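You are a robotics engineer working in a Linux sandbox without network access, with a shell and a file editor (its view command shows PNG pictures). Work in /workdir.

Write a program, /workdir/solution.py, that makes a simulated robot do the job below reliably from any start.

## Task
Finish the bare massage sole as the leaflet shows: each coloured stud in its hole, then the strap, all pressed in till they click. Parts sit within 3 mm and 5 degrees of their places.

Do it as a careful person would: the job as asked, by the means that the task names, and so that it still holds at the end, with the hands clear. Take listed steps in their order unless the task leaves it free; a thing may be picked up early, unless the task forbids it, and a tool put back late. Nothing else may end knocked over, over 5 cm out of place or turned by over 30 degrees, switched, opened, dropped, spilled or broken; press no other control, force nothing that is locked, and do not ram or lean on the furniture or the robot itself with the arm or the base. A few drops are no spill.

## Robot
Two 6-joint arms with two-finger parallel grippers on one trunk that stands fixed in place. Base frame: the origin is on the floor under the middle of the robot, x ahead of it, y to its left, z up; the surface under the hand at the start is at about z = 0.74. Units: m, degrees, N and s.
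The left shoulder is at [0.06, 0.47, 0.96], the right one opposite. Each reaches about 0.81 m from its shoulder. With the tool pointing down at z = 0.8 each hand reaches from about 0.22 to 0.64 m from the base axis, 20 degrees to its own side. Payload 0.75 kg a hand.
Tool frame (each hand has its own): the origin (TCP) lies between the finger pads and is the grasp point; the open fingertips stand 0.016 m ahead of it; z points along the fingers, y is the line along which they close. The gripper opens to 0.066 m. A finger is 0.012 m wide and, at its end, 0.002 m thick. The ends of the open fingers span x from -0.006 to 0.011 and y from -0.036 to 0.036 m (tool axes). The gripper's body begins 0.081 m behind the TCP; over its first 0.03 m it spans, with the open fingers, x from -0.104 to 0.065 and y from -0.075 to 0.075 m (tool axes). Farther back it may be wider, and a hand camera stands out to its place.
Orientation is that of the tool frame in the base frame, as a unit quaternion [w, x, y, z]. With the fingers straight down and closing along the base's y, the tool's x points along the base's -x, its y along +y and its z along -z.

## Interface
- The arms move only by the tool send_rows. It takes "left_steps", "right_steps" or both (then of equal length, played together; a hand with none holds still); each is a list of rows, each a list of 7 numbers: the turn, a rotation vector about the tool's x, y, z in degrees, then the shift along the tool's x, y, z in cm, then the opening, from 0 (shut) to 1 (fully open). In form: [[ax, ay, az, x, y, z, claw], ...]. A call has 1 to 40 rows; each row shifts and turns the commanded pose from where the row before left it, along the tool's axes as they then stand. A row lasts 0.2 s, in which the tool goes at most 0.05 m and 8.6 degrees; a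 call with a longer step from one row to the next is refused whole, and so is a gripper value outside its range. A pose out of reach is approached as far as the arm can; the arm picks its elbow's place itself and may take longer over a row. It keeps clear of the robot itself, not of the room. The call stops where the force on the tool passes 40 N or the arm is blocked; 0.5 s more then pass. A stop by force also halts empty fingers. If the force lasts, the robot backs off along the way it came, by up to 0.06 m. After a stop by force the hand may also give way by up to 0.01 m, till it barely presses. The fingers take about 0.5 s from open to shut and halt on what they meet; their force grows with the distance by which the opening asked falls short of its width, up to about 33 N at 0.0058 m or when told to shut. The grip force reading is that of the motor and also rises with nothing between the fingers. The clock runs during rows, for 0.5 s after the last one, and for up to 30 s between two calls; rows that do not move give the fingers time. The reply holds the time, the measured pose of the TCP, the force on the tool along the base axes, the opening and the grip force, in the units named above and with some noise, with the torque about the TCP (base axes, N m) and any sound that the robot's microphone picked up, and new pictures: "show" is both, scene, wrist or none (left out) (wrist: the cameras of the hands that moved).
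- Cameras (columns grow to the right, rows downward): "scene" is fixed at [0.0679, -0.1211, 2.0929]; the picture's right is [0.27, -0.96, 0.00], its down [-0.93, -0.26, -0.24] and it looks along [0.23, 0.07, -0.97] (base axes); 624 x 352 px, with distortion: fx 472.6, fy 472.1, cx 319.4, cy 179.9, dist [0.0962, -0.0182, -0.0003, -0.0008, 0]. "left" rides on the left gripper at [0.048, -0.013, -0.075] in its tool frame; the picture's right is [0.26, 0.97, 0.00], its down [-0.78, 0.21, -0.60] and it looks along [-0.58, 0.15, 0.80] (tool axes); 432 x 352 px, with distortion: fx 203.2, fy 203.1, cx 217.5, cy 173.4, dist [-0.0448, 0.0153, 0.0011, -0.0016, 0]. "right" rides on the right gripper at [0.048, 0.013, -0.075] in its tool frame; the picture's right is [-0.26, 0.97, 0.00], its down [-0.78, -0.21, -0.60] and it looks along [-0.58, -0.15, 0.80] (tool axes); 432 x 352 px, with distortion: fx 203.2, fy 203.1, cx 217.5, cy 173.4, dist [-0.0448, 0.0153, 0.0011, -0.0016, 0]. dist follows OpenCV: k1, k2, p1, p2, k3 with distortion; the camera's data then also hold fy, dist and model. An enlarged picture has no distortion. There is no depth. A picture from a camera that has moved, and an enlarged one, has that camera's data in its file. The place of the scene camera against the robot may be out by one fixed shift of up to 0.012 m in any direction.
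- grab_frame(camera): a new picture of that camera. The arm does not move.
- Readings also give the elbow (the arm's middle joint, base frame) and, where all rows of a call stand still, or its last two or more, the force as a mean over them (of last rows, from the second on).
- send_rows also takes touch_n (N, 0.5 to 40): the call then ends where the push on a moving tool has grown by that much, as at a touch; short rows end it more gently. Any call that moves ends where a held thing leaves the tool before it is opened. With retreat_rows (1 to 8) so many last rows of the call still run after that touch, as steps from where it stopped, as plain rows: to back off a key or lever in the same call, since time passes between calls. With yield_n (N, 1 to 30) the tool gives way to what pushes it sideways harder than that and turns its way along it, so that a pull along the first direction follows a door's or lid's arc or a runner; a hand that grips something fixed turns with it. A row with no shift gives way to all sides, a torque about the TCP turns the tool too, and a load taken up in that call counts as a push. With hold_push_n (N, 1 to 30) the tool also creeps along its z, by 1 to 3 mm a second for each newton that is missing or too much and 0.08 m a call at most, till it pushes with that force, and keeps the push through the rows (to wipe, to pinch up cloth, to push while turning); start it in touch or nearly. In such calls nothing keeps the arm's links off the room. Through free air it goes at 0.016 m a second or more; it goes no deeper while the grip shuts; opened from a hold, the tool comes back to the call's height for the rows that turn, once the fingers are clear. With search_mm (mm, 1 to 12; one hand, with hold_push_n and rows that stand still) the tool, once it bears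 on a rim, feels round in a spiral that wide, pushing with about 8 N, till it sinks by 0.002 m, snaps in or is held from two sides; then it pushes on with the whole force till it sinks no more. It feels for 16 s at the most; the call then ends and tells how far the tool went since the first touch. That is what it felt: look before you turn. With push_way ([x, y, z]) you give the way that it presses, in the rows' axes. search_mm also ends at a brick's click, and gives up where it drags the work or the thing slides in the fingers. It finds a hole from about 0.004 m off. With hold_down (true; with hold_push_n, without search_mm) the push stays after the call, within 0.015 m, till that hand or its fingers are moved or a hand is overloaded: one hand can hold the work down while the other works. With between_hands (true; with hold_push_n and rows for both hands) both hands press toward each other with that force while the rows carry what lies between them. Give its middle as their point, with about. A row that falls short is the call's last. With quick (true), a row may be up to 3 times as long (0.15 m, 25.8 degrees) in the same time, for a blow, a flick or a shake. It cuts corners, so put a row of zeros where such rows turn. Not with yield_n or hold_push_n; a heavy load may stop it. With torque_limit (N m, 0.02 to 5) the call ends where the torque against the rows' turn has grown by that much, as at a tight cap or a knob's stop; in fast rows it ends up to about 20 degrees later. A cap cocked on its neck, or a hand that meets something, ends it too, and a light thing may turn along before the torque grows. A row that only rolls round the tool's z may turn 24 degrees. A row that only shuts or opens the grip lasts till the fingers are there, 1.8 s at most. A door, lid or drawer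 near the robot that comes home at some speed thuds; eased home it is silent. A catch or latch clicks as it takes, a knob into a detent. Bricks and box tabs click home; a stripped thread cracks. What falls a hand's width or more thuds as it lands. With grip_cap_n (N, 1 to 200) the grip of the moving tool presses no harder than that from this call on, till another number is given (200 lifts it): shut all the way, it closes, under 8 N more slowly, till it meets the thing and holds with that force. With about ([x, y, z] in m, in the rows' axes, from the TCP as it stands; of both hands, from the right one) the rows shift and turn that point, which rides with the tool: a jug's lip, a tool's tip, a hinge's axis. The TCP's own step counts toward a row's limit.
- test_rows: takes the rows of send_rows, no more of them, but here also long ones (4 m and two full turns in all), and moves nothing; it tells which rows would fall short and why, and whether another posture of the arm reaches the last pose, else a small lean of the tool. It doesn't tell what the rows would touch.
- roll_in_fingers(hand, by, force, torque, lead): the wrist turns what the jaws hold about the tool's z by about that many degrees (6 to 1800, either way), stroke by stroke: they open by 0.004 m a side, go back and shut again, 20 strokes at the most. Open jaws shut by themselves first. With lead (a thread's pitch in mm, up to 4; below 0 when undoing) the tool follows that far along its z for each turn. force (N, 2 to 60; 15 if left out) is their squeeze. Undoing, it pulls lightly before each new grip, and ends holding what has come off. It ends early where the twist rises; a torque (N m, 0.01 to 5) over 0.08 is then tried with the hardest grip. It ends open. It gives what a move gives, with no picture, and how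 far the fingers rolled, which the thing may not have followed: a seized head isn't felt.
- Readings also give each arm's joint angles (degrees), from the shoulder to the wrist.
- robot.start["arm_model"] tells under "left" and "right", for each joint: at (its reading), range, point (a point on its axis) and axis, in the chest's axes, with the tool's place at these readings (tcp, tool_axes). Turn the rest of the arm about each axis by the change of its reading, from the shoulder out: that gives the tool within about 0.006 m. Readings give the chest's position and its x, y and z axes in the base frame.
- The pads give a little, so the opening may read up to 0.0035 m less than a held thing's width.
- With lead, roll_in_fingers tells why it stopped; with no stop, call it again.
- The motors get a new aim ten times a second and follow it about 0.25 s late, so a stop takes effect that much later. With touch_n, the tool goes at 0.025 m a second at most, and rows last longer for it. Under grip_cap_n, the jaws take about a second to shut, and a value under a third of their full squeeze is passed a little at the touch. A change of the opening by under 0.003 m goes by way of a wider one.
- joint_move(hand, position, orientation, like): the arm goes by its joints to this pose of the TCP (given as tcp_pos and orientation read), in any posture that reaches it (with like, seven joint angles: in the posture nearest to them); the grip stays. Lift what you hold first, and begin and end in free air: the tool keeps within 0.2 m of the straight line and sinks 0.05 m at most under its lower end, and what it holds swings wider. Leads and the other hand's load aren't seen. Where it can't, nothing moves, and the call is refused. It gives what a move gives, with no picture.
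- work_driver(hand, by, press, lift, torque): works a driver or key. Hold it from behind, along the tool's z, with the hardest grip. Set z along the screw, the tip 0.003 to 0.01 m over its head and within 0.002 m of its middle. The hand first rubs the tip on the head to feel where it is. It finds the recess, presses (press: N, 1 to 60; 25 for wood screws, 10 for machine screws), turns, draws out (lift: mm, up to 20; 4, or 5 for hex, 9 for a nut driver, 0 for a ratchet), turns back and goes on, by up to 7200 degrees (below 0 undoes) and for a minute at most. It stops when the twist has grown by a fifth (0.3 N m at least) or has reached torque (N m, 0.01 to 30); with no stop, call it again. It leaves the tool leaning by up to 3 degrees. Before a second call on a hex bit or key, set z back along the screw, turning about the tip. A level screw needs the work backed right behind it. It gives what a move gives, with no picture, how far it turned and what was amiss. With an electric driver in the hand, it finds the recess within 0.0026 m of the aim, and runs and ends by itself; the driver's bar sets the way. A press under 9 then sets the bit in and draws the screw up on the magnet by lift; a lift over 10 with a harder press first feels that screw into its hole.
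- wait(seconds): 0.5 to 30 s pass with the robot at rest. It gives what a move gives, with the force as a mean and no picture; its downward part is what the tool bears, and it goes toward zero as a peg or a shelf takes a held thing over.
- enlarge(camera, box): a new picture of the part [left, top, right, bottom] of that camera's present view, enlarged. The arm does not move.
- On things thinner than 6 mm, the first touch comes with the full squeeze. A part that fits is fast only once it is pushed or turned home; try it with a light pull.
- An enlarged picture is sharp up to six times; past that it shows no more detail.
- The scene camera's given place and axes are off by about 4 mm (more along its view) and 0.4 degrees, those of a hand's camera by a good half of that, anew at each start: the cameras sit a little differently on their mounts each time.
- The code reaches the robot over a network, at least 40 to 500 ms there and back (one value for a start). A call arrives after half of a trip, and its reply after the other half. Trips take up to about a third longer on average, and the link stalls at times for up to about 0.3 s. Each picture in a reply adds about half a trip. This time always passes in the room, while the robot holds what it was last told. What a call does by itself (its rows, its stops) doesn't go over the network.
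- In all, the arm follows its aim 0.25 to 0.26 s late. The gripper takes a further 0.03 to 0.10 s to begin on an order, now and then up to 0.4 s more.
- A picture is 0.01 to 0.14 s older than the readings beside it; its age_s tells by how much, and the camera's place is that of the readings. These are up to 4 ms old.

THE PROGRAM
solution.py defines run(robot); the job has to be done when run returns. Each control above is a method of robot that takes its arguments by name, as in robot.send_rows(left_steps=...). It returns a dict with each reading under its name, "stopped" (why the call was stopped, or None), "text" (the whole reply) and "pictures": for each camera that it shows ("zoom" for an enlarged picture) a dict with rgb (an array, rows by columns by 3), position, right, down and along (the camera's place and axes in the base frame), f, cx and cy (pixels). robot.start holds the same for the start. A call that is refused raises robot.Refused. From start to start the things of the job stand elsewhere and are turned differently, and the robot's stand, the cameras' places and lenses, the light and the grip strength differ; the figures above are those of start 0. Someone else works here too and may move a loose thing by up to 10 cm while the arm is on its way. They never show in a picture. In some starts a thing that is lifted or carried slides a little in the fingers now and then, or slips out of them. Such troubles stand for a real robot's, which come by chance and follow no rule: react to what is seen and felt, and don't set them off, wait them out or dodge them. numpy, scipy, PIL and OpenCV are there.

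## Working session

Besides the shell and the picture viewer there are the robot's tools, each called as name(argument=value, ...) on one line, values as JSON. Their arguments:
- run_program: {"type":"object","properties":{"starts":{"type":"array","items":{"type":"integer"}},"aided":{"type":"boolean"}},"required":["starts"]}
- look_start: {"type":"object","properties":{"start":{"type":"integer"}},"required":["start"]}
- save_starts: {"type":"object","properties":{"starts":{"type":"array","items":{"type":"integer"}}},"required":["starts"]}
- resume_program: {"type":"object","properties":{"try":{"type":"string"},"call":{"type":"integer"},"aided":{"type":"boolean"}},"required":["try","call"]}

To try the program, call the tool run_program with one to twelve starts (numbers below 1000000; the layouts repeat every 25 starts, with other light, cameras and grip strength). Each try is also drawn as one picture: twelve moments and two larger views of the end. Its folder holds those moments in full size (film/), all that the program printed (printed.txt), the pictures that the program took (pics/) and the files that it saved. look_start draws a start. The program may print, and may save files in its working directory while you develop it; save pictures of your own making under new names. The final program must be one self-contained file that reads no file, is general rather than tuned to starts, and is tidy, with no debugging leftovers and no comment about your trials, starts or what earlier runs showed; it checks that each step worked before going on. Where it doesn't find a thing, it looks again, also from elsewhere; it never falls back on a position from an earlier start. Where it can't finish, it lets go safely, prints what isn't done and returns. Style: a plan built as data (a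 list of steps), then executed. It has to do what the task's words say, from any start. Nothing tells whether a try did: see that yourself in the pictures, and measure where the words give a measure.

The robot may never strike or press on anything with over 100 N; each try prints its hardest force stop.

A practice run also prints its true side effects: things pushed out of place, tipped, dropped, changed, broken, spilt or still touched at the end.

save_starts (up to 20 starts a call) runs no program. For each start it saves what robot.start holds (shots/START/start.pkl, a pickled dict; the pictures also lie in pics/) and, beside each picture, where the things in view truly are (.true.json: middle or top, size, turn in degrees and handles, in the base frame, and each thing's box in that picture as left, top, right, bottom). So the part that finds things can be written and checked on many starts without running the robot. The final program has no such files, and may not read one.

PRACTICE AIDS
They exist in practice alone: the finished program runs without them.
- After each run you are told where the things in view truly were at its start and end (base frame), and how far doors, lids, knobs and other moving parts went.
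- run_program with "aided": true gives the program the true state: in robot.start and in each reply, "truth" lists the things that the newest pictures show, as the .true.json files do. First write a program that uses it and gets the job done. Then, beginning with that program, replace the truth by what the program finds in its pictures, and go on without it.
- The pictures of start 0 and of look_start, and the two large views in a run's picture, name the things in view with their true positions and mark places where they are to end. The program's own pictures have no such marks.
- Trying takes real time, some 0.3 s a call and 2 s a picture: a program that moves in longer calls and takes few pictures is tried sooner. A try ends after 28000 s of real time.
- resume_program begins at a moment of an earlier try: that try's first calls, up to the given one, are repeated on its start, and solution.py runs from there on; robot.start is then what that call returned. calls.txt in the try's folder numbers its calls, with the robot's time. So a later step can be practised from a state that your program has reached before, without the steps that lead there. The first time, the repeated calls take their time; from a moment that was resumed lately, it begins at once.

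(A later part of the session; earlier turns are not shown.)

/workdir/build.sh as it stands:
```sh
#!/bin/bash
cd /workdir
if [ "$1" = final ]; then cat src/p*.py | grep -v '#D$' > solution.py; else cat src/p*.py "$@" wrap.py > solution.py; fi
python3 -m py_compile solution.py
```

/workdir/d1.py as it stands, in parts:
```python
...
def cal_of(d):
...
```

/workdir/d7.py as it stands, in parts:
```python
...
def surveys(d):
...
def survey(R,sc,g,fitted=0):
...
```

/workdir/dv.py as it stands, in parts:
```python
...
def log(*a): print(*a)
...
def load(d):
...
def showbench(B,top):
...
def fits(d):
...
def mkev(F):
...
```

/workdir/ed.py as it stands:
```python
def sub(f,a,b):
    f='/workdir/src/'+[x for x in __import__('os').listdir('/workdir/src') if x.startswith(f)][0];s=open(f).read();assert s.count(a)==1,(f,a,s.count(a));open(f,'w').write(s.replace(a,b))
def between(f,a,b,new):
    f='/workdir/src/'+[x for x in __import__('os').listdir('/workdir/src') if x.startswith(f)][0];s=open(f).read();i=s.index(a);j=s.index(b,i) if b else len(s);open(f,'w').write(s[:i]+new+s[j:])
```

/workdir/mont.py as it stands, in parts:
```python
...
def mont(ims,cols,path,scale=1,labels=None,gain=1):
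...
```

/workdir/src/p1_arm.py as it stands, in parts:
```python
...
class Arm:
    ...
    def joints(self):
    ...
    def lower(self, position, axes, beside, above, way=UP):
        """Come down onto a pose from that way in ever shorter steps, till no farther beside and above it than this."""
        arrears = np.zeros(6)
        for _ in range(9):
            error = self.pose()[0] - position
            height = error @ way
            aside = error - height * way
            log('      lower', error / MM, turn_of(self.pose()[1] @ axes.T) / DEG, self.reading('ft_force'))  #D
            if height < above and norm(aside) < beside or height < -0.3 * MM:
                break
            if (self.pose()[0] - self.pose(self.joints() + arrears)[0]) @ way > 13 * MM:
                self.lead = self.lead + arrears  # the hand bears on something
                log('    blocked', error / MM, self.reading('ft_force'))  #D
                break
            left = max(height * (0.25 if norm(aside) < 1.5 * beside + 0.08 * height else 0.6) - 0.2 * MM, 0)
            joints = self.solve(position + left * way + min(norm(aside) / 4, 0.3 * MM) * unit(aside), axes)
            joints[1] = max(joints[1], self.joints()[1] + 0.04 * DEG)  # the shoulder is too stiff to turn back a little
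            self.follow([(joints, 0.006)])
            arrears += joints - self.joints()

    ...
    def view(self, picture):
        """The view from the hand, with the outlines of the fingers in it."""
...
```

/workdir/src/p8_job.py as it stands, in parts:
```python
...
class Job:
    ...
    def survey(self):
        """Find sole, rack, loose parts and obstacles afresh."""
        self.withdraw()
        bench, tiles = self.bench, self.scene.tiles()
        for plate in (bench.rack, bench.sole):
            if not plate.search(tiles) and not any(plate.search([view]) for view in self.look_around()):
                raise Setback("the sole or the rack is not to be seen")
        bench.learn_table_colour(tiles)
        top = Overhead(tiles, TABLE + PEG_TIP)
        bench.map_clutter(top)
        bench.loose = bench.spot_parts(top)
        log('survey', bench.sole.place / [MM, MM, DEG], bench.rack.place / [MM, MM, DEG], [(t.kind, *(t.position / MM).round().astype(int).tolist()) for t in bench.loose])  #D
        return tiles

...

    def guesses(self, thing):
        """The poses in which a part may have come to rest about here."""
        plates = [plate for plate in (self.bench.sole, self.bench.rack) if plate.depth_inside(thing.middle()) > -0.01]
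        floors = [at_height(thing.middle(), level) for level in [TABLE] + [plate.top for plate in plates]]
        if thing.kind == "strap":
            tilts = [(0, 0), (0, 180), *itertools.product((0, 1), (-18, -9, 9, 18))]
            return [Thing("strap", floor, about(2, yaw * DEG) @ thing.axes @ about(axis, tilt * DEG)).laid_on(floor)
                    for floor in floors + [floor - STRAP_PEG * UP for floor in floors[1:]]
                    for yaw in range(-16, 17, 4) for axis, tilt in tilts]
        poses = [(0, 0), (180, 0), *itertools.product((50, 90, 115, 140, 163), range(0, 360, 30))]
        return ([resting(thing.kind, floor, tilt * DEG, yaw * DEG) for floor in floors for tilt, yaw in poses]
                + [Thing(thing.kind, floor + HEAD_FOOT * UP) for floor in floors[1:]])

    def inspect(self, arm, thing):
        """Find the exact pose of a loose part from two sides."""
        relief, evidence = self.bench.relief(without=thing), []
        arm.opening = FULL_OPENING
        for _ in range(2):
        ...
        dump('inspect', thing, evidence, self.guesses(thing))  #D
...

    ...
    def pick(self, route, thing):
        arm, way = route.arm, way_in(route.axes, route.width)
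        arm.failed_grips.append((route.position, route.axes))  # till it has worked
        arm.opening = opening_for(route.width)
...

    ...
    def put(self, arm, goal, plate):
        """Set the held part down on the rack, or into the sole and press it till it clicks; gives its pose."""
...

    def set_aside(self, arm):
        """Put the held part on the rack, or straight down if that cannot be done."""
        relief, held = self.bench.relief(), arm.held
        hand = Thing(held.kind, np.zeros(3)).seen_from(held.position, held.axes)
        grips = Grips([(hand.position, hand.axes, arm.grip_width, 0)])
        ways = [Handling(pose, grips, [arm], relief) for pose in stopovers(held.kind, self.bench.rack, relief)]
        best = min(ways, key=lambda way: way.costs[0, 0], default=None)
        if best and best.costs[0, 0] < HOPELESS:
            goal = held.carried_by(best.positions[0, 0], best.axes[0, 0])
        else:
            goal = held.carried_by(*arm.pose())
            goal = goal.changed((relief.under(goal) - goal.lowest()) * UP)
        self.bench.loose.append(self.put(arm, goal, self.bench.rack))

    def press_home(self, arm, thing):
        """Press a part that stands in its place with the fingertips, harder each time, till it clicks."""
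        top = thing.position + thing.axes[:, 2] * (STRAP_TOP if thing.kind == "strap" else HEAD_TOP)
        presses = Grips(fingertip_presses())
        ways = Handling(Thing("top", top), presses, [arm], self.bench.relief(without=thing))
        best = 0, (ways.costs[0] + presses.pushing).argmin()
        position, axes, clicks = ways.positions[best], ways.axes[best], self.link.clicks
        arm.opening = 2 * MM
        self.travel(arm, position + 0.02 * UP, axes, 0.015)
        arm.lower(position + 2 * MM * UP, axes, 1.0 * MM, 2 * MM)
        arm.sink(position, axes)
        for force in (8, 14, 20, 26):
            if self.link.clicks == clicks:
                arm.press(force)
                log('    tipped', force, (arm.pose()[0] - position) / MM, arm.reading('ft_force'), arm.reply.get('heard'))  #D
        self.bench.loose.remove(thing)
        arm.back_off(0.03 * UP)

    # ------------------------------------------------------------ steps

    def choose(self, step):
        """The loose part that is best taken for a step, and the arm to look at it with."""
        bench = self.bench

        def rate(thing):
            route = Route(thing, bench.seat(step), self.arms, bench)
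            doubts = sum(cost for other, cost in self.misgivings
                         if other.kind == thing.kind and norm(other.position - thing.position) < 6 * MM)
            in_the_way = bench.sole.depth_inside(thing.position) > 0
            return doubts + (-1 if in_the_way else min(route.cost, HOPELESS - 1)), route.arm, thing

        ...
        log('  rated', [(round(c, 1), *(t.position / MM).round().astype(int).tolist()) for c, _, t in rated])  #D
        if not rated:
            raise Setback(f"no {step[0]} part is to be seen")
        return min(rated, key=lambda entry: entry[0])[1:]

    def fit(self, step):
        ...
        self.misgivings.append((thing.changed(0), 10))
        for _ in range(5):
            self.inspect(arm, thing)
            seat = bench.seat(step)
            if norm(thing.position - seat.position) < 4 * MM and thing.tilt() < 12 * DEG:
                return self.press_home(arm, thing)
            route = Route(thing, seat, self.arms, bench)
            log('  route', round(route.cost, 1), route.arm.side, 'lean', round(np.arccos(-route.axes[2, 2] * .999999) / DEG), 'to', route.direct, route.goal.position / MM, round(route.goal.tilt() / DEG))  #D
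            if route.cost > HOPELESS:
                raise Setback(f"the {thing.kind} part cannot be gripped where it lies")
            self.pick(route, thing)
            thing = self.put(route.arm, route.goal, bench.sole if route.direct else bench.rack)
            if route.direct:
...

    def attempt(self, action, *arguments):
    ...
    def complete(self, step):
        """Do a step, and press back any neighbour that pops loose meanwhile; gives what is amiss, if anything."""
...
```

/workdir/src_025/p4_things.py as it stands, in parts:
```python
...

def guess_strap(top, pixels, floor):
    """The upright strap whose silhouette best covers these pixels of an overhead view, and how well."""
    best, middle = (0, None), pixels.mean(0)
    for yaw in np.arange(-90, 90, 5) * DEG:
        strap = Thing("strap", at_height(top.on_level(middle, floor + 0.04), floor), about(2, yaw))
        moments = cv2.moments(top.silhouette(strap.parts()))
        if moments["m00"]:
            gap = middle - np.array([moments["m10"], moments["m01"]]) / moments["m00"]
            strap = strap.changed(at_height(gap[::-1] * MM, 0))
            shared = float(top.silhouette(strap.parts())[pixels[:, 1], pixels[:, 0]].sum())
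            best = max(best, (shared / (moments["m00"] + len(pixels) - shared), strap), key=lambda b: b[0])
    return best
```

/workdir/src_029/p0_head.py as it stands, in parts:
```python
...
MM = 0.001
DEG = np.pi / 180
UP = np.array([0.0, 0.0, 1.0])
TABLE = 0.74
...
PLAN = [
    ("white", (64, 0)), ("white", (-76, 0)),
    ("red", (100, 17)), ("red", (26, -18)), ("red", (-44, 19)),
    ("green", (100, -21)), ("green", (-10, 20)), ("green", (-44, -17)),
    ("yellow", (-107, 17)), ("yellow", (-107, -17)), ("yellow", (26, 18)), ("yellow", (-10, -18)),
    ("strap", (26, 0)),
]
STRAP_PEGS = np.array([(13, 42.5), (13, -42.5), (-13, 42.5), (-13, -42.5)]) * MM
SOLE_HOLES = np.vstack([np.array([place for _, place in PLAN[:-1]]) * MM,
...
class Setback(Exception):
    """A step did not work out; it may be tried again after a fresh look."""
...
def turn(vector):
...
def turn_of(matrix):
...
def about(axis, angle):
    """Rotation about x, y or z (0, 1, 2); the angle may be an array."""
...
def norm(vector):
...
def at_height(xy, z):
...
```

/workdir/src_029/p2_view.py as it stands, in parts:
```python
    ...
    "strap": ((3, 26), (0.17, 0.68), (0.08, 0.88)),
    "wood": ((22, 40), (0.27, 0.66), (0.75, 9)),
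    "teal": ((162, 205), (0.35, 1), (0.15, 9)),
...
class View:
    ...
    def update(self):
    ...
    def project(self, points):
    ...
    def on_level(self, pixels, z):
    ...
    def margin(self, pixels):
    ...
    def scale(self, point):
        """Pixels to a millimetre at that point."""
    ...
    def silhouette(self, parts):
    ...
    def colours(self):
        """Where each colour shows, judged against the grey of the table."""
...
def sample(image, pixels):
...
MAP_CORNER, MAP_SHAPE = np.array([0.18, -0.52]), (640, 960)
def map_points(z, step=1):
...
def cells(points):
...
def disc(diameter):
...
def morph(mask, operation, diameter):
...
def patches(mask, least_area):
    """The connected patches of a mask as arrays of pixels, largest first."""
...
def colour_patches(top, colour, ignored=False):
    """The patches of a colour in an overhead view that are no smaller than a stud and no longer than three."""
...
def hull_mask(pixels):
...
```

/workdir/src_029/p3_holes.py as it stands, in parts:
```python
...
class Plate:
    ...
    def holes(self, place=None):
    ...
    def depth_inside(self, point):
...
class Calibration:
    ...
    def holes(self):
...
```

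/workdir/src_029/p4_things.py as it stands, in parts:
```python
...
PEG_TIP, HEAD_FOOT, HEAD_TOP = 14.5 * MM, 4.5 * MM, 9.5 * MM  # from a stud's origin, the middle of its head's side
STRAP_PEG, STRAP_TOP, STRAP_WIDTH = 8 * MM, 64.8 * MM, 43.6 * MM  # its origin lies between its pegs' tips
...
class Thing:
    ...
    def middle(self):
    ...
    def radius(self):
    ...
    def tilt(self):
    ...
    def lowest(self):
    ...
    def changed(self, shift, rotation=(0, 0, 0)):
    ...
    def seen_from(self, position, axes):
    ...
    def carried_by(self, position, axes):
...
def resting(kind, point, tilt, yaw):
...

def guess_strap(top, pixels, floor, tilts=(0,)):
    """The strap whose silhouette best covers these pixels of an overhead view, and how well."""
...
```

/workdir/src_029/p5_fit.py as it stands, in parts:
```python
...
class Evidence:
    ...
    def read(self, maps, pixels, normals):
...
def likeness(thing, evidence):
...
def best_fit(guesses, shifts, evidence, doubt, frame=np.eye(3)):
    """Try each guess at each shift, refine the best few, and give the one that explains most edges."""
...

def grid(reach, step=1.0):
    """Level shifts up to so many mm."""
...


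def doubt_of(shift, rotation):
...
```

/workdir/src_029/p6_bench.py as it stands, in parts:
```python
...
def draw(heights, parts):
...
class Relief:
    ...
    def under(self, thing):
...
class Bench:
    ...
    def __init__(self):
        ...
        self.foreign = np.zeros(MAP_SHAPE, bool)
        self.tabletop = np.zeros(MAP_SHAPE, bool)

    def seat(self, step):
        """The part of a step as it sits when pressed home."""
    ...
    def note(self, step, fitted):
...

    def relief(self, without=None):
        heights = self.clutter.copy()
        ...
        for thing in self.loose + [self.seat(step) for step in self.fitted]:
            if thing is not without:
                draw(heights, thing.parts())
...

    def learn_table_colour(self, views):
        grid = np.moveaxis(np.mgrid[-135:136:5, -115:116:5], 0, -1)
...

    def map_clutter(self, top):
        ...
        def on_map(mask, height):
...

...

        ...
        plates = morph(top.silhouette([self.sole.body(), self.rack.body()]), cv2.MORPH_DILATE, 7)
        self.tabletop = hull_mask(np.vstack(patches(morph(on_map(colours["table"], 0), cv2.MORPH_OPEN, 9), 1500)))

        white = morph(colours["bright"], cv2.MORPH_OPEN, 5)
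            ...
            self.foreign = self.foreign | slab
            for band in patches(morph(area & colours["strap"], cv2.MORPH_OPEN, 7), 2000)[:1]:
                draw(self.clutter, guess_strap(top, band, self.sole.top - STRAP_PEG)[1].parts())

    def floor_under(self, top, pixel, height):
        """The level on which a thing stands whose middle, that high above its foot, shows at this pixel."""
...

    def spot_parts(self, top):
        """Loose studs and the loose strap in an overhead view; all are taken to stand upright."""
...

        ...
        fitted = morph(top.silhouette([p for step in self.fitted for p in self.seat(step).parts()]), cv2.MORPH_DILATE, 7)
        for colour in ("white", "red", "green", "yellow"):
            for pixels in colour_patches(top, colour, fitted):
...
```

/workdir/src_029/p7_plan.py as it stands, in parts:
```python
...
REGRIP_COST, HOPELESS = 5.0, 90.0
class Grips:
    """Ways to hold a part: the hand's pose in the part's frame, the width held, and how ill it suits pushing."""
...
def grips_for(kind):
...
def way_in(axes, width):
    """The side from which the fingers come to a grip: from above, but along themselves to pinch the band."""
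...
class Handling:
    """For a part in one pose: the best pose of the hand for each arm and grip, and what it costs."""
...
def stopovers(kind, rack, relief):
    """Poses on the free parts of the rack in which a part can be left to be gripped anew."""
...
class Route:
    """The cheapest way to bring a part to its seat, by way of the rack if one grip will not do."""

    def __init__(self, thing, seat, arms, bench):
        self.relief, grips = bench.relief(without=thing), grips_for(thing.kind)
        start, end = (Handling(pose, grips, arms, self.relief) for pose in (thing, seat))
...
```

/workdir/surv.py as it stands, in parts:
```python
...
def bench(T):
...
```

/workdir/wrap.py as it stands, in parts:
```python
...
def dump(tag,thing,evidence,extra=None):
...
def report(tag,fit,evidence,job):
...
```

View /workdir/v/a.png

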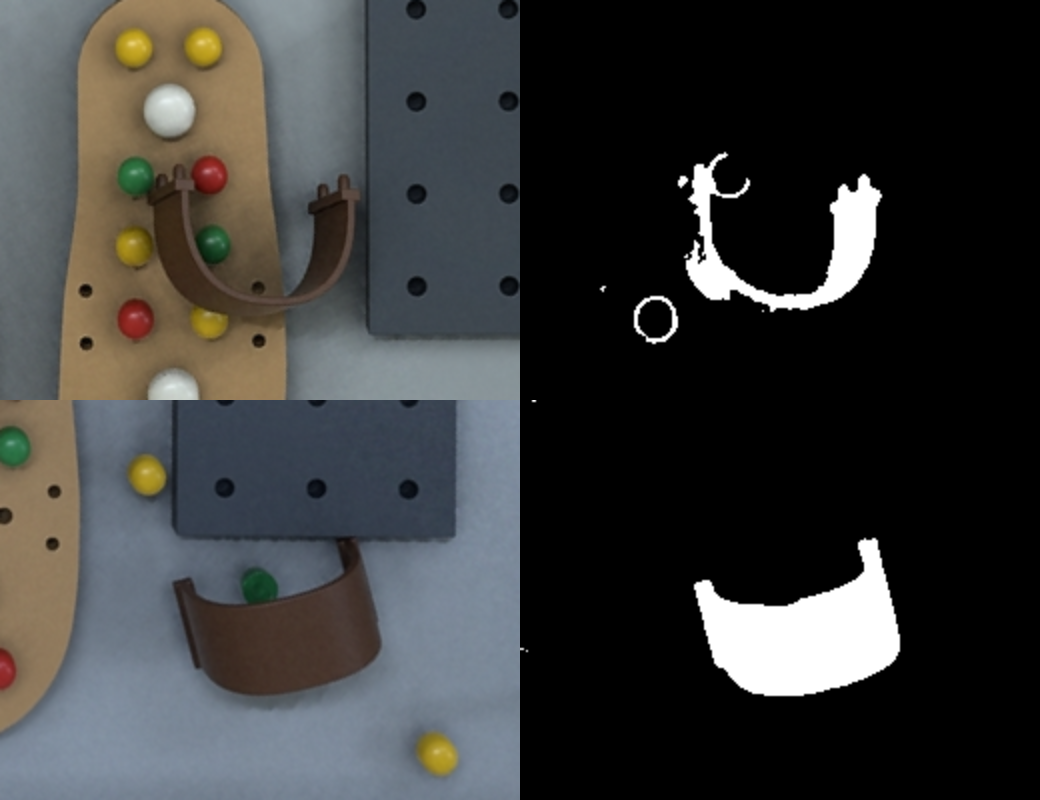

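```bash
cd /workdir && cat > /tmp/e.py <<'EOF'
from ed import *
sub('p2','''    "wood": (''','''    "brown": ((0, 30), (0.12, 0.9), (0, 0.6)),
    "wood": (''')
sub('p5','''def grid(reach''','''class Blot(View):
    """A coarse view round a point: 1 where the strap's colour shows, -1 where there is surely no strap."""

    def __init__(self, view, point):
        shrink = 0.5 / view.scale(point)
        self.origin, self.axes, self.size = view.origin, view.axes, np.array([130, 130])
        self.focal, self.middle = view.focal * shrink, self.size / 2 + (view.middle - view.project(point)) * shrink
        pixels = (np.moveaxis(np.indices(self.size)[::-1], 0, -1) - self.middle) / shrink + view.middle
        unsure = np.any([view.silhouette(view.fingers), *(view.colours[name] for name in ("brown", *STUDS))], 0)
        scores = np.where(view.colours["strap"], 1.0, unsure - 1.0)
        self.scores = sample(np.float32(scores), pixels) * (view.margin(pixels) > 0)


def search_strap(views, point, relief):
    """Poses in which a strap that lies anyhow near that point fills its colour in the views, best first."""
    blots, random = [Blot(view, point) for view in views], np.random.default_rng(0)
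    low, high = cv2.erode(relief.grown[0], disc(9)), relief.grown[3]

    def rated(middle, axes):
        strap = Thing("strap", middle - axes[:, 2] * STRAP_TOP / 2, axes)
        parts = strap.parts()[:-len(STRAP_PEGS)]
        points = np.vstack(strap.parts())
        sunk, afloat = (low[cells(points)] - points[:, 2]).max(), (points[:, 2] - high[cells(points)]).min()
        filled = np.mean([np.vdot(blot.silhouette(parts), blot.scores) for blot in blots])
        return 8 * max(sunk, afloat, 0) / MM - filled, random.random(), strap

    def improved(entry, steps, spread):
        for shift, rotation in random.normal(0, spread, (steps, 2, 3)):
            entry = min(entry, rated(entry[2].middle() + shift * MM, turn(1.5 * rotation * DEG) @ entry[2].axes))
        return entry

    entries = sorted(rated(point, axes) for axes in Rotation.random(400, random).as_matrix())
    for count, steps, spread in ((150, 12, 7), (50, 30, 4), (16, 60, 2), (6, 100, 0.8)):
        entries = sorted(improved(entry, steps, spread) for entry in entries[:count])
    log('    strap search', [round(e[0]) for e in entries], [round(float(np.maximum(b.scores, 0).sum())) for b in blots])  #D
    return [entry[2] for entry in entries]


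def grid(reach''')
sub('p0','''STRAP_PEGS =''','''STUDS = ("white", "red", "green", "yellow")
STRAP_PEGS =''')
sub('p6','''for colour in ("white", "red", "green", "yellow"):''','''for colour in STUDS:''')
EOF
python3 -c "exec(open('/tmp/e.py').read())"
cat > t2.py <<'EOF'
from dv import *
rng=np.random.default_rng(1)
def diff(a,b): return round(norm(a.middle()-b.middle())/MM,1),round(min(norm(turn_of(a.axes@about(2,k)@b.axes.T)) for k in (0,np.pi))/DEG,1)
for d in sys.argv[1:]:
    for F in fits(d):
        if F[0]=='inspect' and F[2][0]=='strap':
            th,E=mkev(F);t=time.time()
            ref=best_fit([Thing(*g) for g in F[4] if Thing(*g).tilt()<.01],grid(13),E,doubt_of((3,3,1),3));t1=time.time()
            P=search_strap([e.view for e in E],th.middle()+rng.normal(0,.01,3),E[0].relief);t2=time.time()
            fit=best_fit(P,grid(13),E,doubt_of((3,3,1),3))
            print(d,F[1],[diff(p,ref) for p in P[:3]],'fit',diff(fit,ref),'like %.2f %.2f'%(likeness(ref,E),likeness(fit,E)),'t %.1f %.1f'%(t1-t,t2-t1))
EOF
python3 t2.py 030_start301 030_start302 030_start304 030_start306 030_start316 | sed 's/np.float64//g'
```

```text
    strap search [-1097, -1094, -1094, -1093, -1089, -1083] [1046, 1401]
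030_start301 626 [((0.8), (1.7)), ((0.9), (2.3)), ((1.8), (2.8))] fit ((0.3), (0.5)) like 0.77 0.78 t 1.1 3.0
    strap search [-1048, -1046, -1043, -1039, -1037, -1034] [1131, 1124]
030_start301 644 [((1.1), (1.8)), ((0.5), (1.1)), ((0.4), (1.4))] fit ((0.1), (0.3)) like 0.71 0.71 t 1.5 4.2
    strap search [-928, -925, -923, -922, -915, -910] [947, 1183]
030_start302 481 [((1.0), (1.0)), ((0.8), (1.4)), ((1.3), (0.7))] fit ((0.1), (0.2)) like 0.76 0.76 t 0.9 3.8
    strap search [-1123, -1120, -1119, -1117, -1117, -1111] [1308, 1134]
030_start304 477 [((1.0), (2.5)), ((1.0), (2.9)), ((1.0), (3.3))] fit ((0.2), (0.7)) like 0.71 0.71 t 0.9 3.9
    strap search [-818, -817, -817, -814, -813, -804] [1219, 611]
030_start306 638 [((2.0), (2.0)), ((1.0), (1.8)), ((1.4), (2.0))] fit ((0.2), (0.3)) like 0.75 0.75 t 1.1 3.8
    strap search [-1099, -1098, -1097, -1096, -1094, -1093] [1085, 1250]
030_start306 655 [((1.1), (0.9)), ((0.4), (1.3)), ((0.7), (0.9))] fit ((0.1), (0.3)) like 0.73 0.72 t 1.0 2.8
    strap search [-1095, -1093, -1092, -1091, -1089, -1089] [1180, 1209]
030_start316 484 [((0.8), (1.8)), ((1.7), (1.1)), ((1.3), (1.4))] fit ((0.1), (0.2)) like 0.75 0.75 t 1.2 4.2
    strap search [-1235, -1232, -1230, -1228, -1222, -1221] [1270, 1425]
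030_start316 504 [((0.2), (0.9)), ((0.9), (1.4)), ((0.7), (1.9))] fit ((0.3), (0.6)) like 0.75 0.75 t 1.2 4.1
    strap search [-717, -712, -711, -705, -681, -580] [899, 727]
030_start316 521 [((1.4), (2.7)), ((0.6), (1.9)), ((1.4), (2.9))] fit ((0.1), (0.2)) like 0.67 0.67 t 1.1 2.8
```

```bash
cd /workdir && cat > /tmp/e.py <<'EOF'
from ed import *
between('p4','def guess_strap',None,'''def guess_strap(top, pixels, floor):
    """The upright strap whose silhouette best covers these pixels of an overhead view, and how well."""
    middle, guesses = pixels.mean(0), []
    for yaw in np.arange(0, 180, 5) * DEG:
        strap = resting("strap", at_height(top.on_level(middle, floor + 0.03), floor), 0.0, yaw)
        moments = cv2.moments(top.silhouette(strap.parts()))
        gap = middle - np.array([moments["m10"], moments["m01"]]) / max(moments["m00"], 1)
        strap = strap.changed(at_height(gap[::-1] * MM, 0))
        shared = float(top.silhouette(strap.parts())[pixels[:, 1], pixels[:, 0]].sum())
        guesses.append((shared / (moments["m00"] + len(pixels) - shared), strap))
    return max(guesses, key=lambda guess: guess[0])


''')
sub('p6','''            for band in patches(morph(area & colours["strap"], cv2.MORPH_OPEN, 7), 2000)[:1]:
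                draw(self.clutter, guess_strap(top, band, self.sole.top - STRAP_PEG)[1].parts())
''','''            brown = morph(morph(slab, cv2.MORPH_DILATE, 41) & colours["strap"], cv2.MORPH_OPEN, 7)
            for band in patches(brown, 2000)[:1]:
                parts = guess_strap(top, band, self.sole.top - STRAP_PEG)[1].parts()
                draw(self.clutter, parts)
                self.foreign = self.foreign | morph(top.silhouette(parts), cv2.MORPH_DILATE, 5)
''')
between('p6','''    def spot_parts''',None,'''    def spot_strap(self, top, ignored):
        """The loose strap in an overhead view; it is taken to stand upright unless its silhouette says otherwise."""
        mask = morph(top.colours["strap"] & self.tabletop & ~self.foreign & ~ignored, cv2.MORPH_OPEN, 3)
        guesses = [guess_strap(top, pixels, self.floor_under(top, pixels.mean(0), 0.04))
                   for pixels in patches(morph(mask, cv2.MORPH_CLOSE, 9), 350)]
        log('    straps', [(len(p), round(o, 2), *(s.position / MM).round().tolist()) for p, (o, s) in zip(patches(morph(mask, cv2.MORPH_CLOSE, 9), 350), guesses)])  #D
        return ([strap for overlap, strap in guesses if overlap > 0.8]
                or [search_strap([top], strap.middle(), self.relief())[0] for _, strap in guesses[:2]])

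    def spot_parts(self, top):
        """The loose parts in an overhead view; studs are taken to stand upright."""
        def stud_at(colour, pixels):
            floor = self.floor_under(top, pixels.mean(0), 0.0)
            return Thing(colour, top.on_level(pixels.mean(0), max(floor + 8 * MM, TABLE + PEG_TIP)))

        fitted = top.silhouette([part for step in self.fitted for part in self.seat(step).parts()])
        found = self.spot_strap(top, morph(fitted, cv2.MORPH_ERODE, 7))
        for colour in STUDS:
            for pixels in colour_patches(top, colour, morph(fitted, cv2.MORPH_DILATE, 7)):
                single = max(top.silhouette(stud_at(colour, pixels).parts()).sum(), 1)
                along = pixels @ np.linalg.eigh(np.cov(pixels.T))[1][:, 1]
                shares = np.array_split(pixels[np.argsort(along)], int(np.clip(len(pixels) / single + 0.5, 1, 3)))
                found += [stud_at(colour, share) for share in shares]
        return [thing for thing in found if self.tabletop[cells(thing.middle())]
                and not self.foreign[cells(thing.middle())] and self.clutter[cells(thing.middle())] < TABLE + 0.05]


''')
sub('p8','''        bench.loose = bench.spot_parts(top)
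''','''        bench.loose.clear()
        bench.loose += bench.spot_parts(top)
''')
EOF
python3 -c "exec(open('/tmp/e.py').read())"
cat > t3.py <<'EOF'
from d7 import *
import dv
def lg(*a):
    if 'straps' in a[0]: print(d,str(a[1]).replace('np.float64',''))
dv.log=lg
for d in sys.argv[1:]:
    R,sc,G=surveys(d);B,top=survey(R,sc,G[2],0)
EOF
python3 t3.py $(cd runs; ls -d 029* 030*)
```

```text
029_start128 [(4656, 0.94, 549.0, 128.0, 740.0)]
029_start134 [(4523, 0.94, 564.0, -58.0, 740.0)]
029_start136 [(4635, 0.94, 577.0, 121.0, 740.0)]
029_start137 [(4529, 0.96, 568.0, -14.0, 740.0)]
029_start138 [(4559, 0.96, 572.0, 73.0, 740.0)]
029_start146 [(4688, 0.95, 622.0, -57.0, 740.0)]
029_start147 [(4483, 0.93, 618.0, -84.0, 740.0)]
029_start150 [(4622, 0.95, 563.0, 86.0, 740.0)]
030_start301 [(4499, 0.93, 556.0, -5.0, 740.0)]
030_start302 [(4542, 0.93, 572.0, 134.0, 740.0)]
030_start304 [(4916, 0.95, 586.0, -17.0, 740.0)]
030_start306 [(4542, 0.97, 558.0, 55.0, 740.0)]
030_start310 [(4563, 0.95, 548.0, 83.0, 740.0)]
030_start314 [(4530, 0.93, 572.0, 99.0, 740.0)]
030_start315 [(4575, 0.93, 542.0, 104.0, 740.0)]
030_start316 [(4804, 0.97, 637.0, -11.0, 740.0), (441, 0.1, 777.0, -347.0, 740.0)]
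```

```bash
cd /workdir && cat > /tmp/e.py <<'EOF'
from ed import *
sub('p6','''    def relief(self, without=None):''','''    def relief(self, without=()):''')
sub('p6','''            if thing is not without:''','''            if thing not in without:''')
sub('p6','''        self.tabletop = np.zeros(MAP_SHAPE, bool)
''','''        self.tabletop = np.zeros(MAP_SHAPE, bool)
        self.bare = np.zeros(MAP_SHAPE, bool)
''')
sub('p6','''        self.tabletop = hull_mask(np.vstack(patches(morph(on_map(colours["table"], 0), cv2.MORPH_OPEN, 9), 1500)))
''','''        table = on_map(colours["table"], 0)
        self.tabletop = hull_mask(np.vstack(patches(morph(table, cv2.MORPH_OPEN, 9), 1500)))
        self.bare = morph(morph(table, cv2.MORPH_CLOSE, 5), cv2.MORPH_ERODE, 25)
''')
sub('p6','''    def learn_table_colour''','''    def open_spots(self, kind):
        """Poses in which a part can stand on the bare table."""
        points = map_points(TABLE, 25)[self.bare[::25, ::25]]
        things = [resting(kind, point, 0.0, yaw) for point in points for yaw in np.arange(0, 180, 45) * DEG]
        return [thing for thing in things if self.bare[cells(np.vstack(thing.parts()))].all()]

    def hindrance(self, thing):
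        """A cost for leaving a part where it is in the way of the work that is left."""
        busy = [other.middle() for other in self.loose]
        if busy and thing.kind == "strap":
            busy += [*self.rack.holes(), *self.sole.holes()]
        nearness = [1 - norm((point - thing.middle())[:2]) / (thing.radius() + 0.08) for point in busy]
        return 20 * max(nearness + [0])

    def learn_table_colour''')
sub('p7','''    def __init__(self, thing, seat, arms, bench):
        self.relief, grips = bench.relief(without=thing), grips_for(thing.kind)''','''    def __init__(self, thing, seat, arms, bench, ignored=None):
        self.relief, grips = bench.relief(without=[thing, ignored]), grips_for(thing.kind)''')
sub('p8','''self.bench.relief(without=thing), []''','''self.bench.relief(without=[thing]), []''')
sub('p8','''self.bench.relief(without=thing))''','''self.bench.relief(without=[thing]))''')
between('p8','''    def guesses''','''        poses = [(0, 0)''','''    def guesses(self, thing, views, relief):
        """The poses in which a part may have come to rest about here."""
        if thing.kind == "strap":
            return search_strap(views, thing.middle(), relief)
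        plates = [plate for plate in (self.bench.sole, self.bench.rack) if plate.depth_inside(thing.middle()) > -0.01]
        floors = [at_height(thing.middle(), level) for level in [TABLE] + [plate.top for plate in plates]]
''')
between('p8','''        dump('inspect\'''','''        report('  inspect''','''        guesses = self.guesses(thing, [e.view for e in evidence], relief)
        dump('inspect', thing, evidence, guesses)  #D
        reach, doubt = (3, doubt_of(2, 3)) if thing.kind == "strap" else (13, doubt_of((3, 3, 1), 15))
        fit = best_fit(guesses, grid(reach), evidence, doubt)
''')
between('p8','''    def set_aside''','''    def press_home''','''    def set_aside(self, arm):
        """Put the held part down where it is out of the way, or straight down if that cannot be done."""
        bench, relief, held = self.bench, self.bench.relief(), arm.held
        hand = Thing(held.kind, np.zeros(3)).seen_from(held.position, held.axes)
        grips = Grips([(hand.position, hand.axes, arm.grip_width, 0)])
        here = held.carried_by(*arm.pose())
        choices = [(HOPELESS, here.changed((relief.under(here) - here.lowest()) * UP))]
        for pose in stopovers(held.kind, bench.rack, relief) + (bench.open_spots() if held.kind == "strap" else []):
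            way = Handling(pose, grips, [arm], relief)
            choices.append((way.costs[0, 0] + bench.hindrance(pose) + 10 * norm(pose.position - here.position),
                            held.carried_by(way.positions[0, 0], way.axes[0, 0])))
        goal = min(choices, key=lambda choice: choice[0])[1]
        log('  aside', len(choices), round(min(c for c, _ in choices), 1), goal.position / MM, round(goal.tilt() / DEG))  #D
        bench.loose.append(self.put(arm, goal, bench.rack))

    def move_away(self, thing):
        seat = self.bench.seat(next(step for step in reversed(PLAN) if step[0] == thing.kind))
        self.inspect(Route(thing, seat, self.arms, self.bench).arm, thing)
        route = Route(thing, seat, self.arms, self.bench)
        self.pick(route, thing)
        self.set_aside(route.arm)

    def make_room(self, thing, seat):
        """Move away a loose part that lies on the seat or keeps the hand from the thing; tells if there was one."""
        def cost(ignored=None):
            return min(Route(thing, seat, self.arms, self.bench, ignored).cost, HOPELESS + 20)

        for other in self.bench.loose:
            gaps = [norm((other.middle() - pose.middle())[:2]) - other.radius() - pose.radius() for pose in (seat, thing)]
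            if other is not thing and self.doubts(other) < HOPELESS and (
                    gaps[0] < 0 or min(gaps) < 0.04 and cost(other) < cost() - 20):
                log('  blocker', other.kind, other.position / MM)  #D
                self.misgivings.append((other.changed(0), HOPELESS / 2))
                self.move_away(other)
                return True
        return False

''')
sub('p6','''    def open_spots(self, kind):
        """Poses in which a part can stand on the bare table."""''','''    def open_spots(self):
        """Poses in which the strap can stand on the bare table."""''')
sub('p6','''resting(kind, point, 0.0, yaw) for point in points''','''resting("strap", point, 0.0, yaw) for point in points''')
sub('p8','''        arm, way = route.arm, way_in(route.axes, route.width)
''','''        if route.cost > HOPELESS:
            raise Setback(f"the {thing.kind} part cannot be gripped where it lies")
        arm, way = route.arm, way_in(route.axes, route.width)
''')
sub('p8','''            if route.cost > HOPELESS:
                raise Setback(f"the {thing.kind} part cannot be gripped where it lies")
            self.pick''','''            self.pick''')
sub('p8','''    def choose(self, step):''','''    def doubts(self, thing):
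        return sum(cost for other, cost in self.misgivings
                   if other.kind == thing.kind and norm(other.middle() - thing.middle()) < 0.4 * thing.radius())

    def choose(self, step):''')
sub('p8','''            doubts = sum(cost for other, cost in self.misgivings
                         if other.kind == thing.kind and norm(other.position - thing.position) < 6 * MM)
''','')
sub('p8','''return doubts + (-1''','''return self.doubts(thing) + (-1''')
sub('p8','''        if not rated:
''','''        if not rated:
            for strap in [thing for thing in bench.loose if thing.kind == "strap"][:1]:
                self.move_away(strap)  # it may hide a stud
''')
sub('p8','''        for _ in range(5):
            self.inspect(arm, thing)
''','''        self.make_room(thing, bench.seat(step))
        for _ in range(6):
            self.inspect(arm, thing)
''')
sub('p8','''            route = Route(thing, seat, self.arms, bench)
            log''','''            if self.make_room(thing, seat):
                continue
            route = Route(thing, seat, self.arms, bench)
            log''')
EOF
python3 -c "exec(open('/tmp/e.py').read())"
cat > mkres.py <<'EOF'
"""python3 mkres.py run nfitted [hook.py] -> xr.py: run() variant for resume_program with that run's calibration"""
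from d1 import *
import re
d,n=sys.argv[1],int(sys.argv[2])
C,arms,sc,B,T,V=cal_of(d)
R=load(d);B.learn_table_colour(T)
for a in arms:
    for v in V[a.side]: v.update()
    B.learn_table_colour(V[a.side])
fr=[[float(x) for x in m.split()] for m in re.findall(r'friction \w+ \[(.*)\]',open(f'runs/{d}/log.txt').read())]
open('xr.py','w').write(f'''

def setup(robot):
    robot.start = dict(robot.start, pictures={{c: robot.grab_frame(camera=c)["pictures"][c] for c in ("scene", "left", "right")}})
    robot.start.update({{k: v for k, v in robot.wait(seconds=0.5).items() if k != "pictures"}})
    job = Job(robot)
    for arm, e, f, c in zip(job.arms, {[a.errors.tolist() for a in arms]}, {fr}, {[a.table_colour.tolist() for a in arms]}):
        arm.errors, arm.friction, arm.table_colour = np.array(e), np.array(f) * DEG / 100, np.array(c)
        arm.whole.update()
    job.scene.errors = np.array({sc.errors.tolist()})
    job.scene.table_colour = np.array({sc.table_colour.tolist()})
    job.bench.clutter[:] = TABLE + 0.07
    for step in PLAN[:{n}]:
        job.bench.note(step, True)
    return job


def run(robot):
    job = setup(robot)
    print(job.complete(PLAN[{n}]))
    job.attempt(job.survey)
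''')
EOF
python3 mkres.py 030_start316 12 && ./build.sh xr.py; sed -n 528,534p runs/030_start316/calls.txt | cut -c1-100
```

```text
    search 16 of 16
    search 12 of 12
528 1035.9 s send_rows
529 1037.3 s send_rows
530 1039.5 s send_rows
531 1045.1 s send_rows
532 1045.2 s enlarge
533 1045.3 s enlarge
534 1045.5 s enlarge
```

resume_program(try="030_start316", call=531, aided=true)

```text
start 316: the program ran to its end; ended at 1047 s after 4 calls; force stops 0; side effects: none; picture: runs/031_start316/film.png
truly, at the start (base frame, m): bare massage sole middle [0.51, -0.235, 0.752], turned -90.0 degrees; red stud middle [0.577, 0.094, 0.752], turned -83.0 degrees; green stud middle [0.537, 0.025, 0.752], turned 70.0 degrees; white stud middle [0.346, -0.106, 0.752], turned -123.0 degrees; yellow stud middle [0.412, -0.152, 0.752], turned -35.0 degrees; red stud middle [0.346, 0.039, 0.752], turned -15.0 degrees; green stud middle [0.341, -0.152, 0.752], turned -116.0 degrees; yellow stud middle [0.584, -0.087, 0.752], turned -161.0 degrees; red stud middle [0.324, -0.047, 0.752], turned 23.0 degrees; green stud middle [0.496, 0.04, 0.752], turned -25.0 degrees; white stud middle [0.425, 0.039, 0.752], turned -24.0 degrees; yellow stud middle [0.329, -0.237, 0.752], turned -168.0 degrees; yellow stud middle [0.64, -0.098, 0.752], turned 154.0 degrees; slipper strap middle [0.623, -0.008, 0.772], turned 54.0 degrees; shelf support middle [0.392, 0.123, 0.746], turned 95.0 degrees; finished massage slipper middle [0.51, -0.384, 0.78], turned -92.0 degrees
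truly, at the end (base frame, m): bare massage sole middle [0.511, -0.239, 0.752], turned -89.0 degrees; red stud middle [0.465, -0.22, 0.766], turned -123.0 degrees; green stud middle [0.466, -0.256, 0.766], turned -147.0 degrees; white stud middle [0.573, -0.237, 0.766], turned -139.0 degrees; yellow stud middle [0.402, -0.222, 0.766], turned -76.0 degrees; red stud middle [0.609, -0.22, 0.766], turned -56.0 degrees; green stud middle [0.61, -0.258, 0.766], turned -125.0 degrees; yellow stud middle [0.535, -0.22, 0.766], turned 173.0 degrees; red stud middle [0.536, -0.256, 0.766], turned -13.0 degrees; green stud middle [0.499, -0.218, 0.766], turned -77.0 degrees; white stud middle [0.433, -0.239, 0.766], turned -80.0 degrees; yellow stud middle [0.403, -0.256, 0.766], turned -140.0 degrees; yellow stud middle [0.5, -0.256, 0.766], turned 116.0 degrees; slipper strap middle [0.495, -0.198, 0.782], turned 83.0 degrees; shelf support middle [0.392, 0.123, 0.746], turned 95.0 degrees
CRASH TypeError('cannot unpack non-iterable NoneType object')
```

```bash
cd /workdir && grep -v '\^' runs/031_start316/log.txt | tail -22
```

```text
    if self.attempt(self.fit, step) or self.link.fastened() > fastened:
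  File "solution.py", line 1707, in attempt
    action(*arguments)
  File "solution.py", line 1683, in fit
    self.survey()
  File "solution.py", line 1388, in survey
    self.withdraw()
  File "solution.py", line 1361, in withdraw
    self.park(arm)
  File "solution.py", line 1344, in park
    self.carry(arm, *arm.rest_pose(self.scene.whole.origin))
  File "solution.py", line 1334, in carry
    relief, ends = self.bench.relief(), [arm.pose(), (position + descent * UP, axes)]
  File "solution.py", line 1070, in relief
    for thing in self.loose + [self.seat(step) for step in self.fitted]:
  File "solution.py", line 1061, in seat
    return Thing(kind, self.sole.points(np.array(place) * MM) + rise * UP, about(2, self.sole.place[2]))
  File "solution.py", line 583, in points
    x, y, yaw = self.place if place is None else place
TypeError: cannot unpack non-iterable NoneType object

[4] real 3 cpu 1
```

```bash
cd /workdir && sed -i 's/        arm.whole.update()/        arm.whole.update()\n        arm.parked = True/' mkres.py && python3 mkres.py 030_start316 12 && ./build.sh xr.py
```

```text
    search 16 of 16
    search 12 of 12
```

resume_program(try="030_start316", call=531, aided=true)

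```text
start 316: the program ran to its end; ended at 1165 s after 56 calls; force stops 0; side effects: none; picture: runs/032_start316/film.png
truly, at the start (base frame, m): bare massage sole middle [0.51, -0.235, 0.752], turned -90.0 degrees; red stud middle [0.577, 0.094, 0.752], turned -83.0 degrees; green stud middle [0.537, 0.025, 0.752], turned 70.0 degrees; white stud middle [0.346, -0.106, 0.752], turned -123.0 degrees; yellow stud middle [0.412, -0.152, 0.752], turned -35.0 degrees; red stud middle [0.346, 0.039, 0.752], turned -15.0 degrees; green stud middle [0.341, -0.152, 0.752], turned -116.0 degrees; yellow stud middle [0.584, -0.087, 0.752], turned -161.0 degrees; red stud middle [0.324, -0.047, 0.752], turned 23.0 degrees; green stud middle [0.496, 0.04, 0.752], turned -25.0 degrees; white stud middle [0.425, 0.039, 0.752], turned -24.0 degrees; yellow stud middle [0.329, -0.237, 0.752], turned -168.0 degrees; yellow stud middle [0.64, -0.098, 0.752], turned 154.0 degrees; slipper strap middle [0.623, -0.008, 0.772], turned 54.0 degrees; shelf support middle [0.392, 0.123, 0.746], turned 95.0 degrees; finished massage slipper middle [0.51, -0.384, 0.78], turned -92.0 degrees
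truly, at the end (base frame, m): bare massage sole middle [0.51, -0.24, 0.752], turned -89.0 degrees; red stud middle [0.463, -0.22, 0.766], turned -123.0 degrees; green stud middle [0.464, -0.256, 0.766], turned -147.0 degrees; white stud middle [0.572, -0.238, 0.766], turned -139.0 degrees; yellow stud middle [0.4, -0.223, 0.766], turned -76.0 degrees; red stud middle [0.607, -0.221, 0.766], turned -56.0 degrees; green stud middle [0.608, -0.259, 0.766], turned -125.0 degrees; yellow stud middle [0.533, -0.221, 0.766], turned 173.0 degrees; green stud middle [0.497, -0.219, 0.766], turned -77.0 degrees; white stud middle [0.432, -0.24, 0.766], turned -80.0 degrees; yellow stud middle [0.401, -0.257, 0.766], turned -140.0 degrees; yellow stud middle [0.498, -0.257, 0.766], turned 116.0 degrees; slipper strap middle [0.534, -0.239, 0.788], turned 91.0 degrees; shelf support middle [0.392, 0.123, 0.746], turned 95.0 degrees
None
```

```bash
cd /workdir && grep -v '\^\|search 1\|plate\|shifted' runs/032_start316/log.txt | cut -c1-190 | head -120
```

```text
[4] STEP ('strap', (26, 0))
[10]     straps [(2464, 0.38, 492.0, -193.0, 764.0), (366, 0.08, 758.0, -345.0, 740.0)]
[10]     strap search [-464, -464, -464, -461, -456, -437] [570]
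[10]     strap search [-64, -11, 0, 0, 2, 4] [416]
[10] survey [ 512.3 -237.3    0.9] [457.5 -69.1   0.1] [('strap', 466, -197, 773), ('strap', 778, -335, 840)]
[10]   rated [(-1, 466, -197, 773), (np.float64(22.8), 778, -335, 840)]
[10]     carry right [ 421.2 -230.   857.5] level 0.78 q [ 34.2  13.1 118.2  -7.6  26.6  19.7]
[12]     carry right [ 521.2 -274.5  857.5] level 0.78 q [  12.1   36.5   78.1   29.1   70.4 -105.3]
[14]     strap search [-741, -739, -738, -736, -734, -732] [591, 1140]
[14]   inspect strap [ 468.  -197.4  769.7] tilt 67.8 az -40.4 like [0.61, 0.67] | true-fit [-3.1 -0.5  0. ] tilt 68 yaw 83.0
[14]   route 8.2 right lean 25 to False [422.5 -57.2 754. ] 0
[14]     carry right [ 500.5 -214.6  851.5] level 0.78 q [ 32.3  57.7  39.2  -6.7 106.7  31. ]
[16]   hover strap [ 467.7 -197.3  769.9] tilt 68.0 az -40.5 like [0.67] | true-fit [-2.9 -0.6 -0.1] tilt 68 yaw 83.0
[16]     shift [-0.3  0.   0.2]
[16]       lower [10.1 13.1 33.4] [0.2 0.5 0.1] [3.5, 2.8, 5.3]
[17]       lower [ -3.8  -1.2 -17.7] [-2.   2.4 -0. ] [4.4, 2.4, 3.3]
[18]     risen [ 0.7 -0.4 -1.2] [-23.4, -15.0, 1.9]
[18]       lower [ 0.2  3.7 -5.2] [-2.1  2.2 -0.3] [-23.4, -15.0, 1.9]
[19]     closed [ 0.1  0.  -4.4] w 0.0049 33.7
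[19]     carry right [386.4 -82.8 810.8] level 0.88 q [ 66.8  53.3  71.4 -51.   83.7 112.8]
[21]     kept/slid 0.38 0.52 [ 0.5  1.  -3.6] [-3.7  3.6  1.9]
[21]   grip strap [422.4 -58.8 777. ] tilt 2.4 az -27.3 like [0.38] | true-fit [-3.1 -0.8  0.5] tilt 4 yaw 61.0
[21]     moved in hand [-0.2  0.8 -0.6] [-2.8 -2.2  0.6] w 0.0047 33.2
[21]     put lean 55
[21]       lower [-0.8 -2.9 19.1] [ 0.7 -2.4  2.9] [-5.4, -10.4, 6.0]
[22]       lower [-1.6  1.1  3.1] [ 0.4 -0.   0.3] [-7.3, -18.4, 6.2]
[23]       lower [-0.4 -0.4  0.9] [-0.1  0.1 -0.1] [-7.5, -17.8, 5.2]
[24]     sunk [0.6 0.1 1.4] [-9.1, -18.9, 8.9]
[26]     risen [ 2.  -1.5  0.2] [-0.3, -3.4, -6.1]
[26]     carry right [ 367.7 -118.   859.5] level 0.89 q [ 47.5  17.7 110.5   2.4  28.9   0.8]
[28]     carry right [356.3  -9.1 859.5] level 0.78 q [ 64.1  48.8  54.9 -20.5  83.2 105. ]
[30]     strap search [-951, -947, -945, -942, -940, -940] [1231, 867]
[30]   inspect strap [419.4 -57.7 754.4] tilt 0.4 az 149.2 like [0.72, 0.67] | true-fit [-3.2 -0.2 -0.9] tilt 0 yaw 59.0
[30]   route 0.3 right lean 0 to True [ 538.3 -237.   756. ] 0
[30]     carry right [421.  -55.  852.3] level 0.78 q [ 47.5  46.   58.1   3.3  77.  -11.2]
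[32]   hover strap [418.6 -58.5 754.9] tilt 1.2 az 149.5 like [0.65] | true-fit [-2.9 -0.1 -1.4] tilt 0 yaw 59.0
[32]     shift [-0.7 -0.9  0.5]
[32]       lower [-1.2  1.1 24.2] [-0.3 -0.1 -0.1] [1.6, 2.7, 6.2]
[33]       lower [-0.8 -0.5  7.3] [-0.3 -0.1  0.2] [0.5, 4.1, 5.2]
[34]       lower [-0.8  0.6 -0.6] [-0.1  0.3 -0.1] [-4.7, -4.0, 4.3]
[35]     closed [-0.2  0.  -0.8] w 0.043 33.3
[35]     outlook [-80.  20.  50.] 3
[35]     carry right [ 458.2 -214.1  875.1] level 0.85 q [ 31.2  28.7  84.7   3.4  67.6 -59.2]
[37]     carry right [ 538.1 -234.   853.1] level 0.78 q [ 24.7  42.1  65.2   3.4  73.8 -65.6]
[39]     kept/slid 0.72 0.71 [-0.4  0.5  0.7] [ 0.   2.4 -0. ]
[39]   grip strap [ 541.6 -239.2  790.1] tilt 0.4 az -179.1 like [0.72] | true-fit [-3.3 -0.9  0.4] tilt 0 yaw 91.0
[39]     moved in hand [-0.9  0.6  0.5] [-0.   0.2 -0.1] w 0.043 32.7
[40]     put lean 0
[40]       lower [ 2.7 -1.9 24.2] [-0.2 -0.4  0.1] [1.7, 1.1, 5.4]
[41]       lower [ 0.5 -0.3 14.5] [ 0.1 -0.1 -0.3] [3.7, 1.7, 4.7]
[42]       lower [-0.5  0.1  2.8] [ 0.2 -0.1 -0. ] [-2.2, -1.6, 4.3]
[43]       lower [-0.8  0.1  0.2] [0.1 0.2 0.1] [-15.3, -7.5, 2.4]
[44]       lower [0.2 0.7 0.2] [-0.2 -0.1 -0. ] [-17.9, -8.6, 1.0]
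[45]       lower [-0.6  2.  -1. ] [0.2 0.1 0.1] [3.5, 2.0, 4.1]
[46]     sunk [-0.2  2.1  7.8] [-2.0, 0.6, 16.2]
[47]       TEXT the right tool went since the first touch: [-0.0015, -0.0028, -0.0082] | heard: snap | stopped in row 5 (right hand): it sank and bears again, or is held from two sides; the 
[47]     felt [-1.7 -0.6 -0.1] [-6.0, -1.8, -1.1]
[49]     risen [-0.1 -0.2  0.7] [0.2, 1.1, -8.4]
[49]     carry right [  60. -220.  980.] level 0.78 q [ 88.8 -18.7 125.1   3.2  74.9  -0.7]
[56]     search 9.5 of 16
[56]     straps [(400, 0.1, 804.0, -239.0, 740.0), (369, 0.08, 757.0, -346.0, 740.0)]
[56]     strap search [35, 56, 96, 101, 181, 255] [654]
[56]     strap search [-88, 0, 0, 5, 18, 24] [417]
[56] survey [ 510.4 -238.3    0.7] [457.5 -69.1   0.1] [('strap', 682, -340, 800)]
[56] real 127 cpu 45
```

```bash
cd /workdir && cat > /tmp/e.py <<'EOF'
from ed import *
sub('p1','''            joints[1] = max(joints[1], self.joints()[1] + 0.04 * DEG)  # the shoulder is too stiff to turn back a little
''','''            if joints[1] > self.joints()[1] - 0.25 * DEG:  # the shoulder is too stiff to turn back a little
                joints[1] = max(joints[1], self.joints()[1] + 0.04 * DEG)
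''')
sub('p5','''    return [entry[2] for entry in entries]''','''    return [strap for cost, _, strap in entries if cost < -150]''')
sub('p8','''return search_strap(views, thing.middle(), relief)''','''return search_strap(views, thing.middle(), relief) + [thing]''')
EOF
python3 -c "exec(open('/tmp/e.py').read())"
cat > t1.py <<'EOF'
from d7 import *
import dv
dv.log=lambda *a:0
o=[]
for d in sys.argv[1:]:
    R,sc,G=surveys(d);B,top=survey(R,sc,G[2],0);im=showbench(B,top)[::-1,::-1].copy();t=time.time();S=B.open_spots();print(len(S),time.time()-t,min(B.hindrance(s) for s in S))
    cv2.drawContours(im,cv2.findContours(np.uint8(B.bare),1,1)[0],-1,(255,128,0))
    for s in S: cv2.circle(im,[int(v) for v in cells(s.position)[::-1]],3,(0,255,0) if B.hindrance(s)<5 else (255,0,0),-1)
    o.append(cv2.resize(im[::-1,::-1],None,fx=.66,fy=.66,interpolation=cv2.INTER_AREA))
mont(o,2,'v/a.png')
EOF
python3 t1.py 030_start316 030_start315 030_start304 030_start306
```

```text
67 0.2664475440979004 0
31 0.1832444667816162 0
181 0.2614297866821289 0
87 0.1793503761291504 0
```

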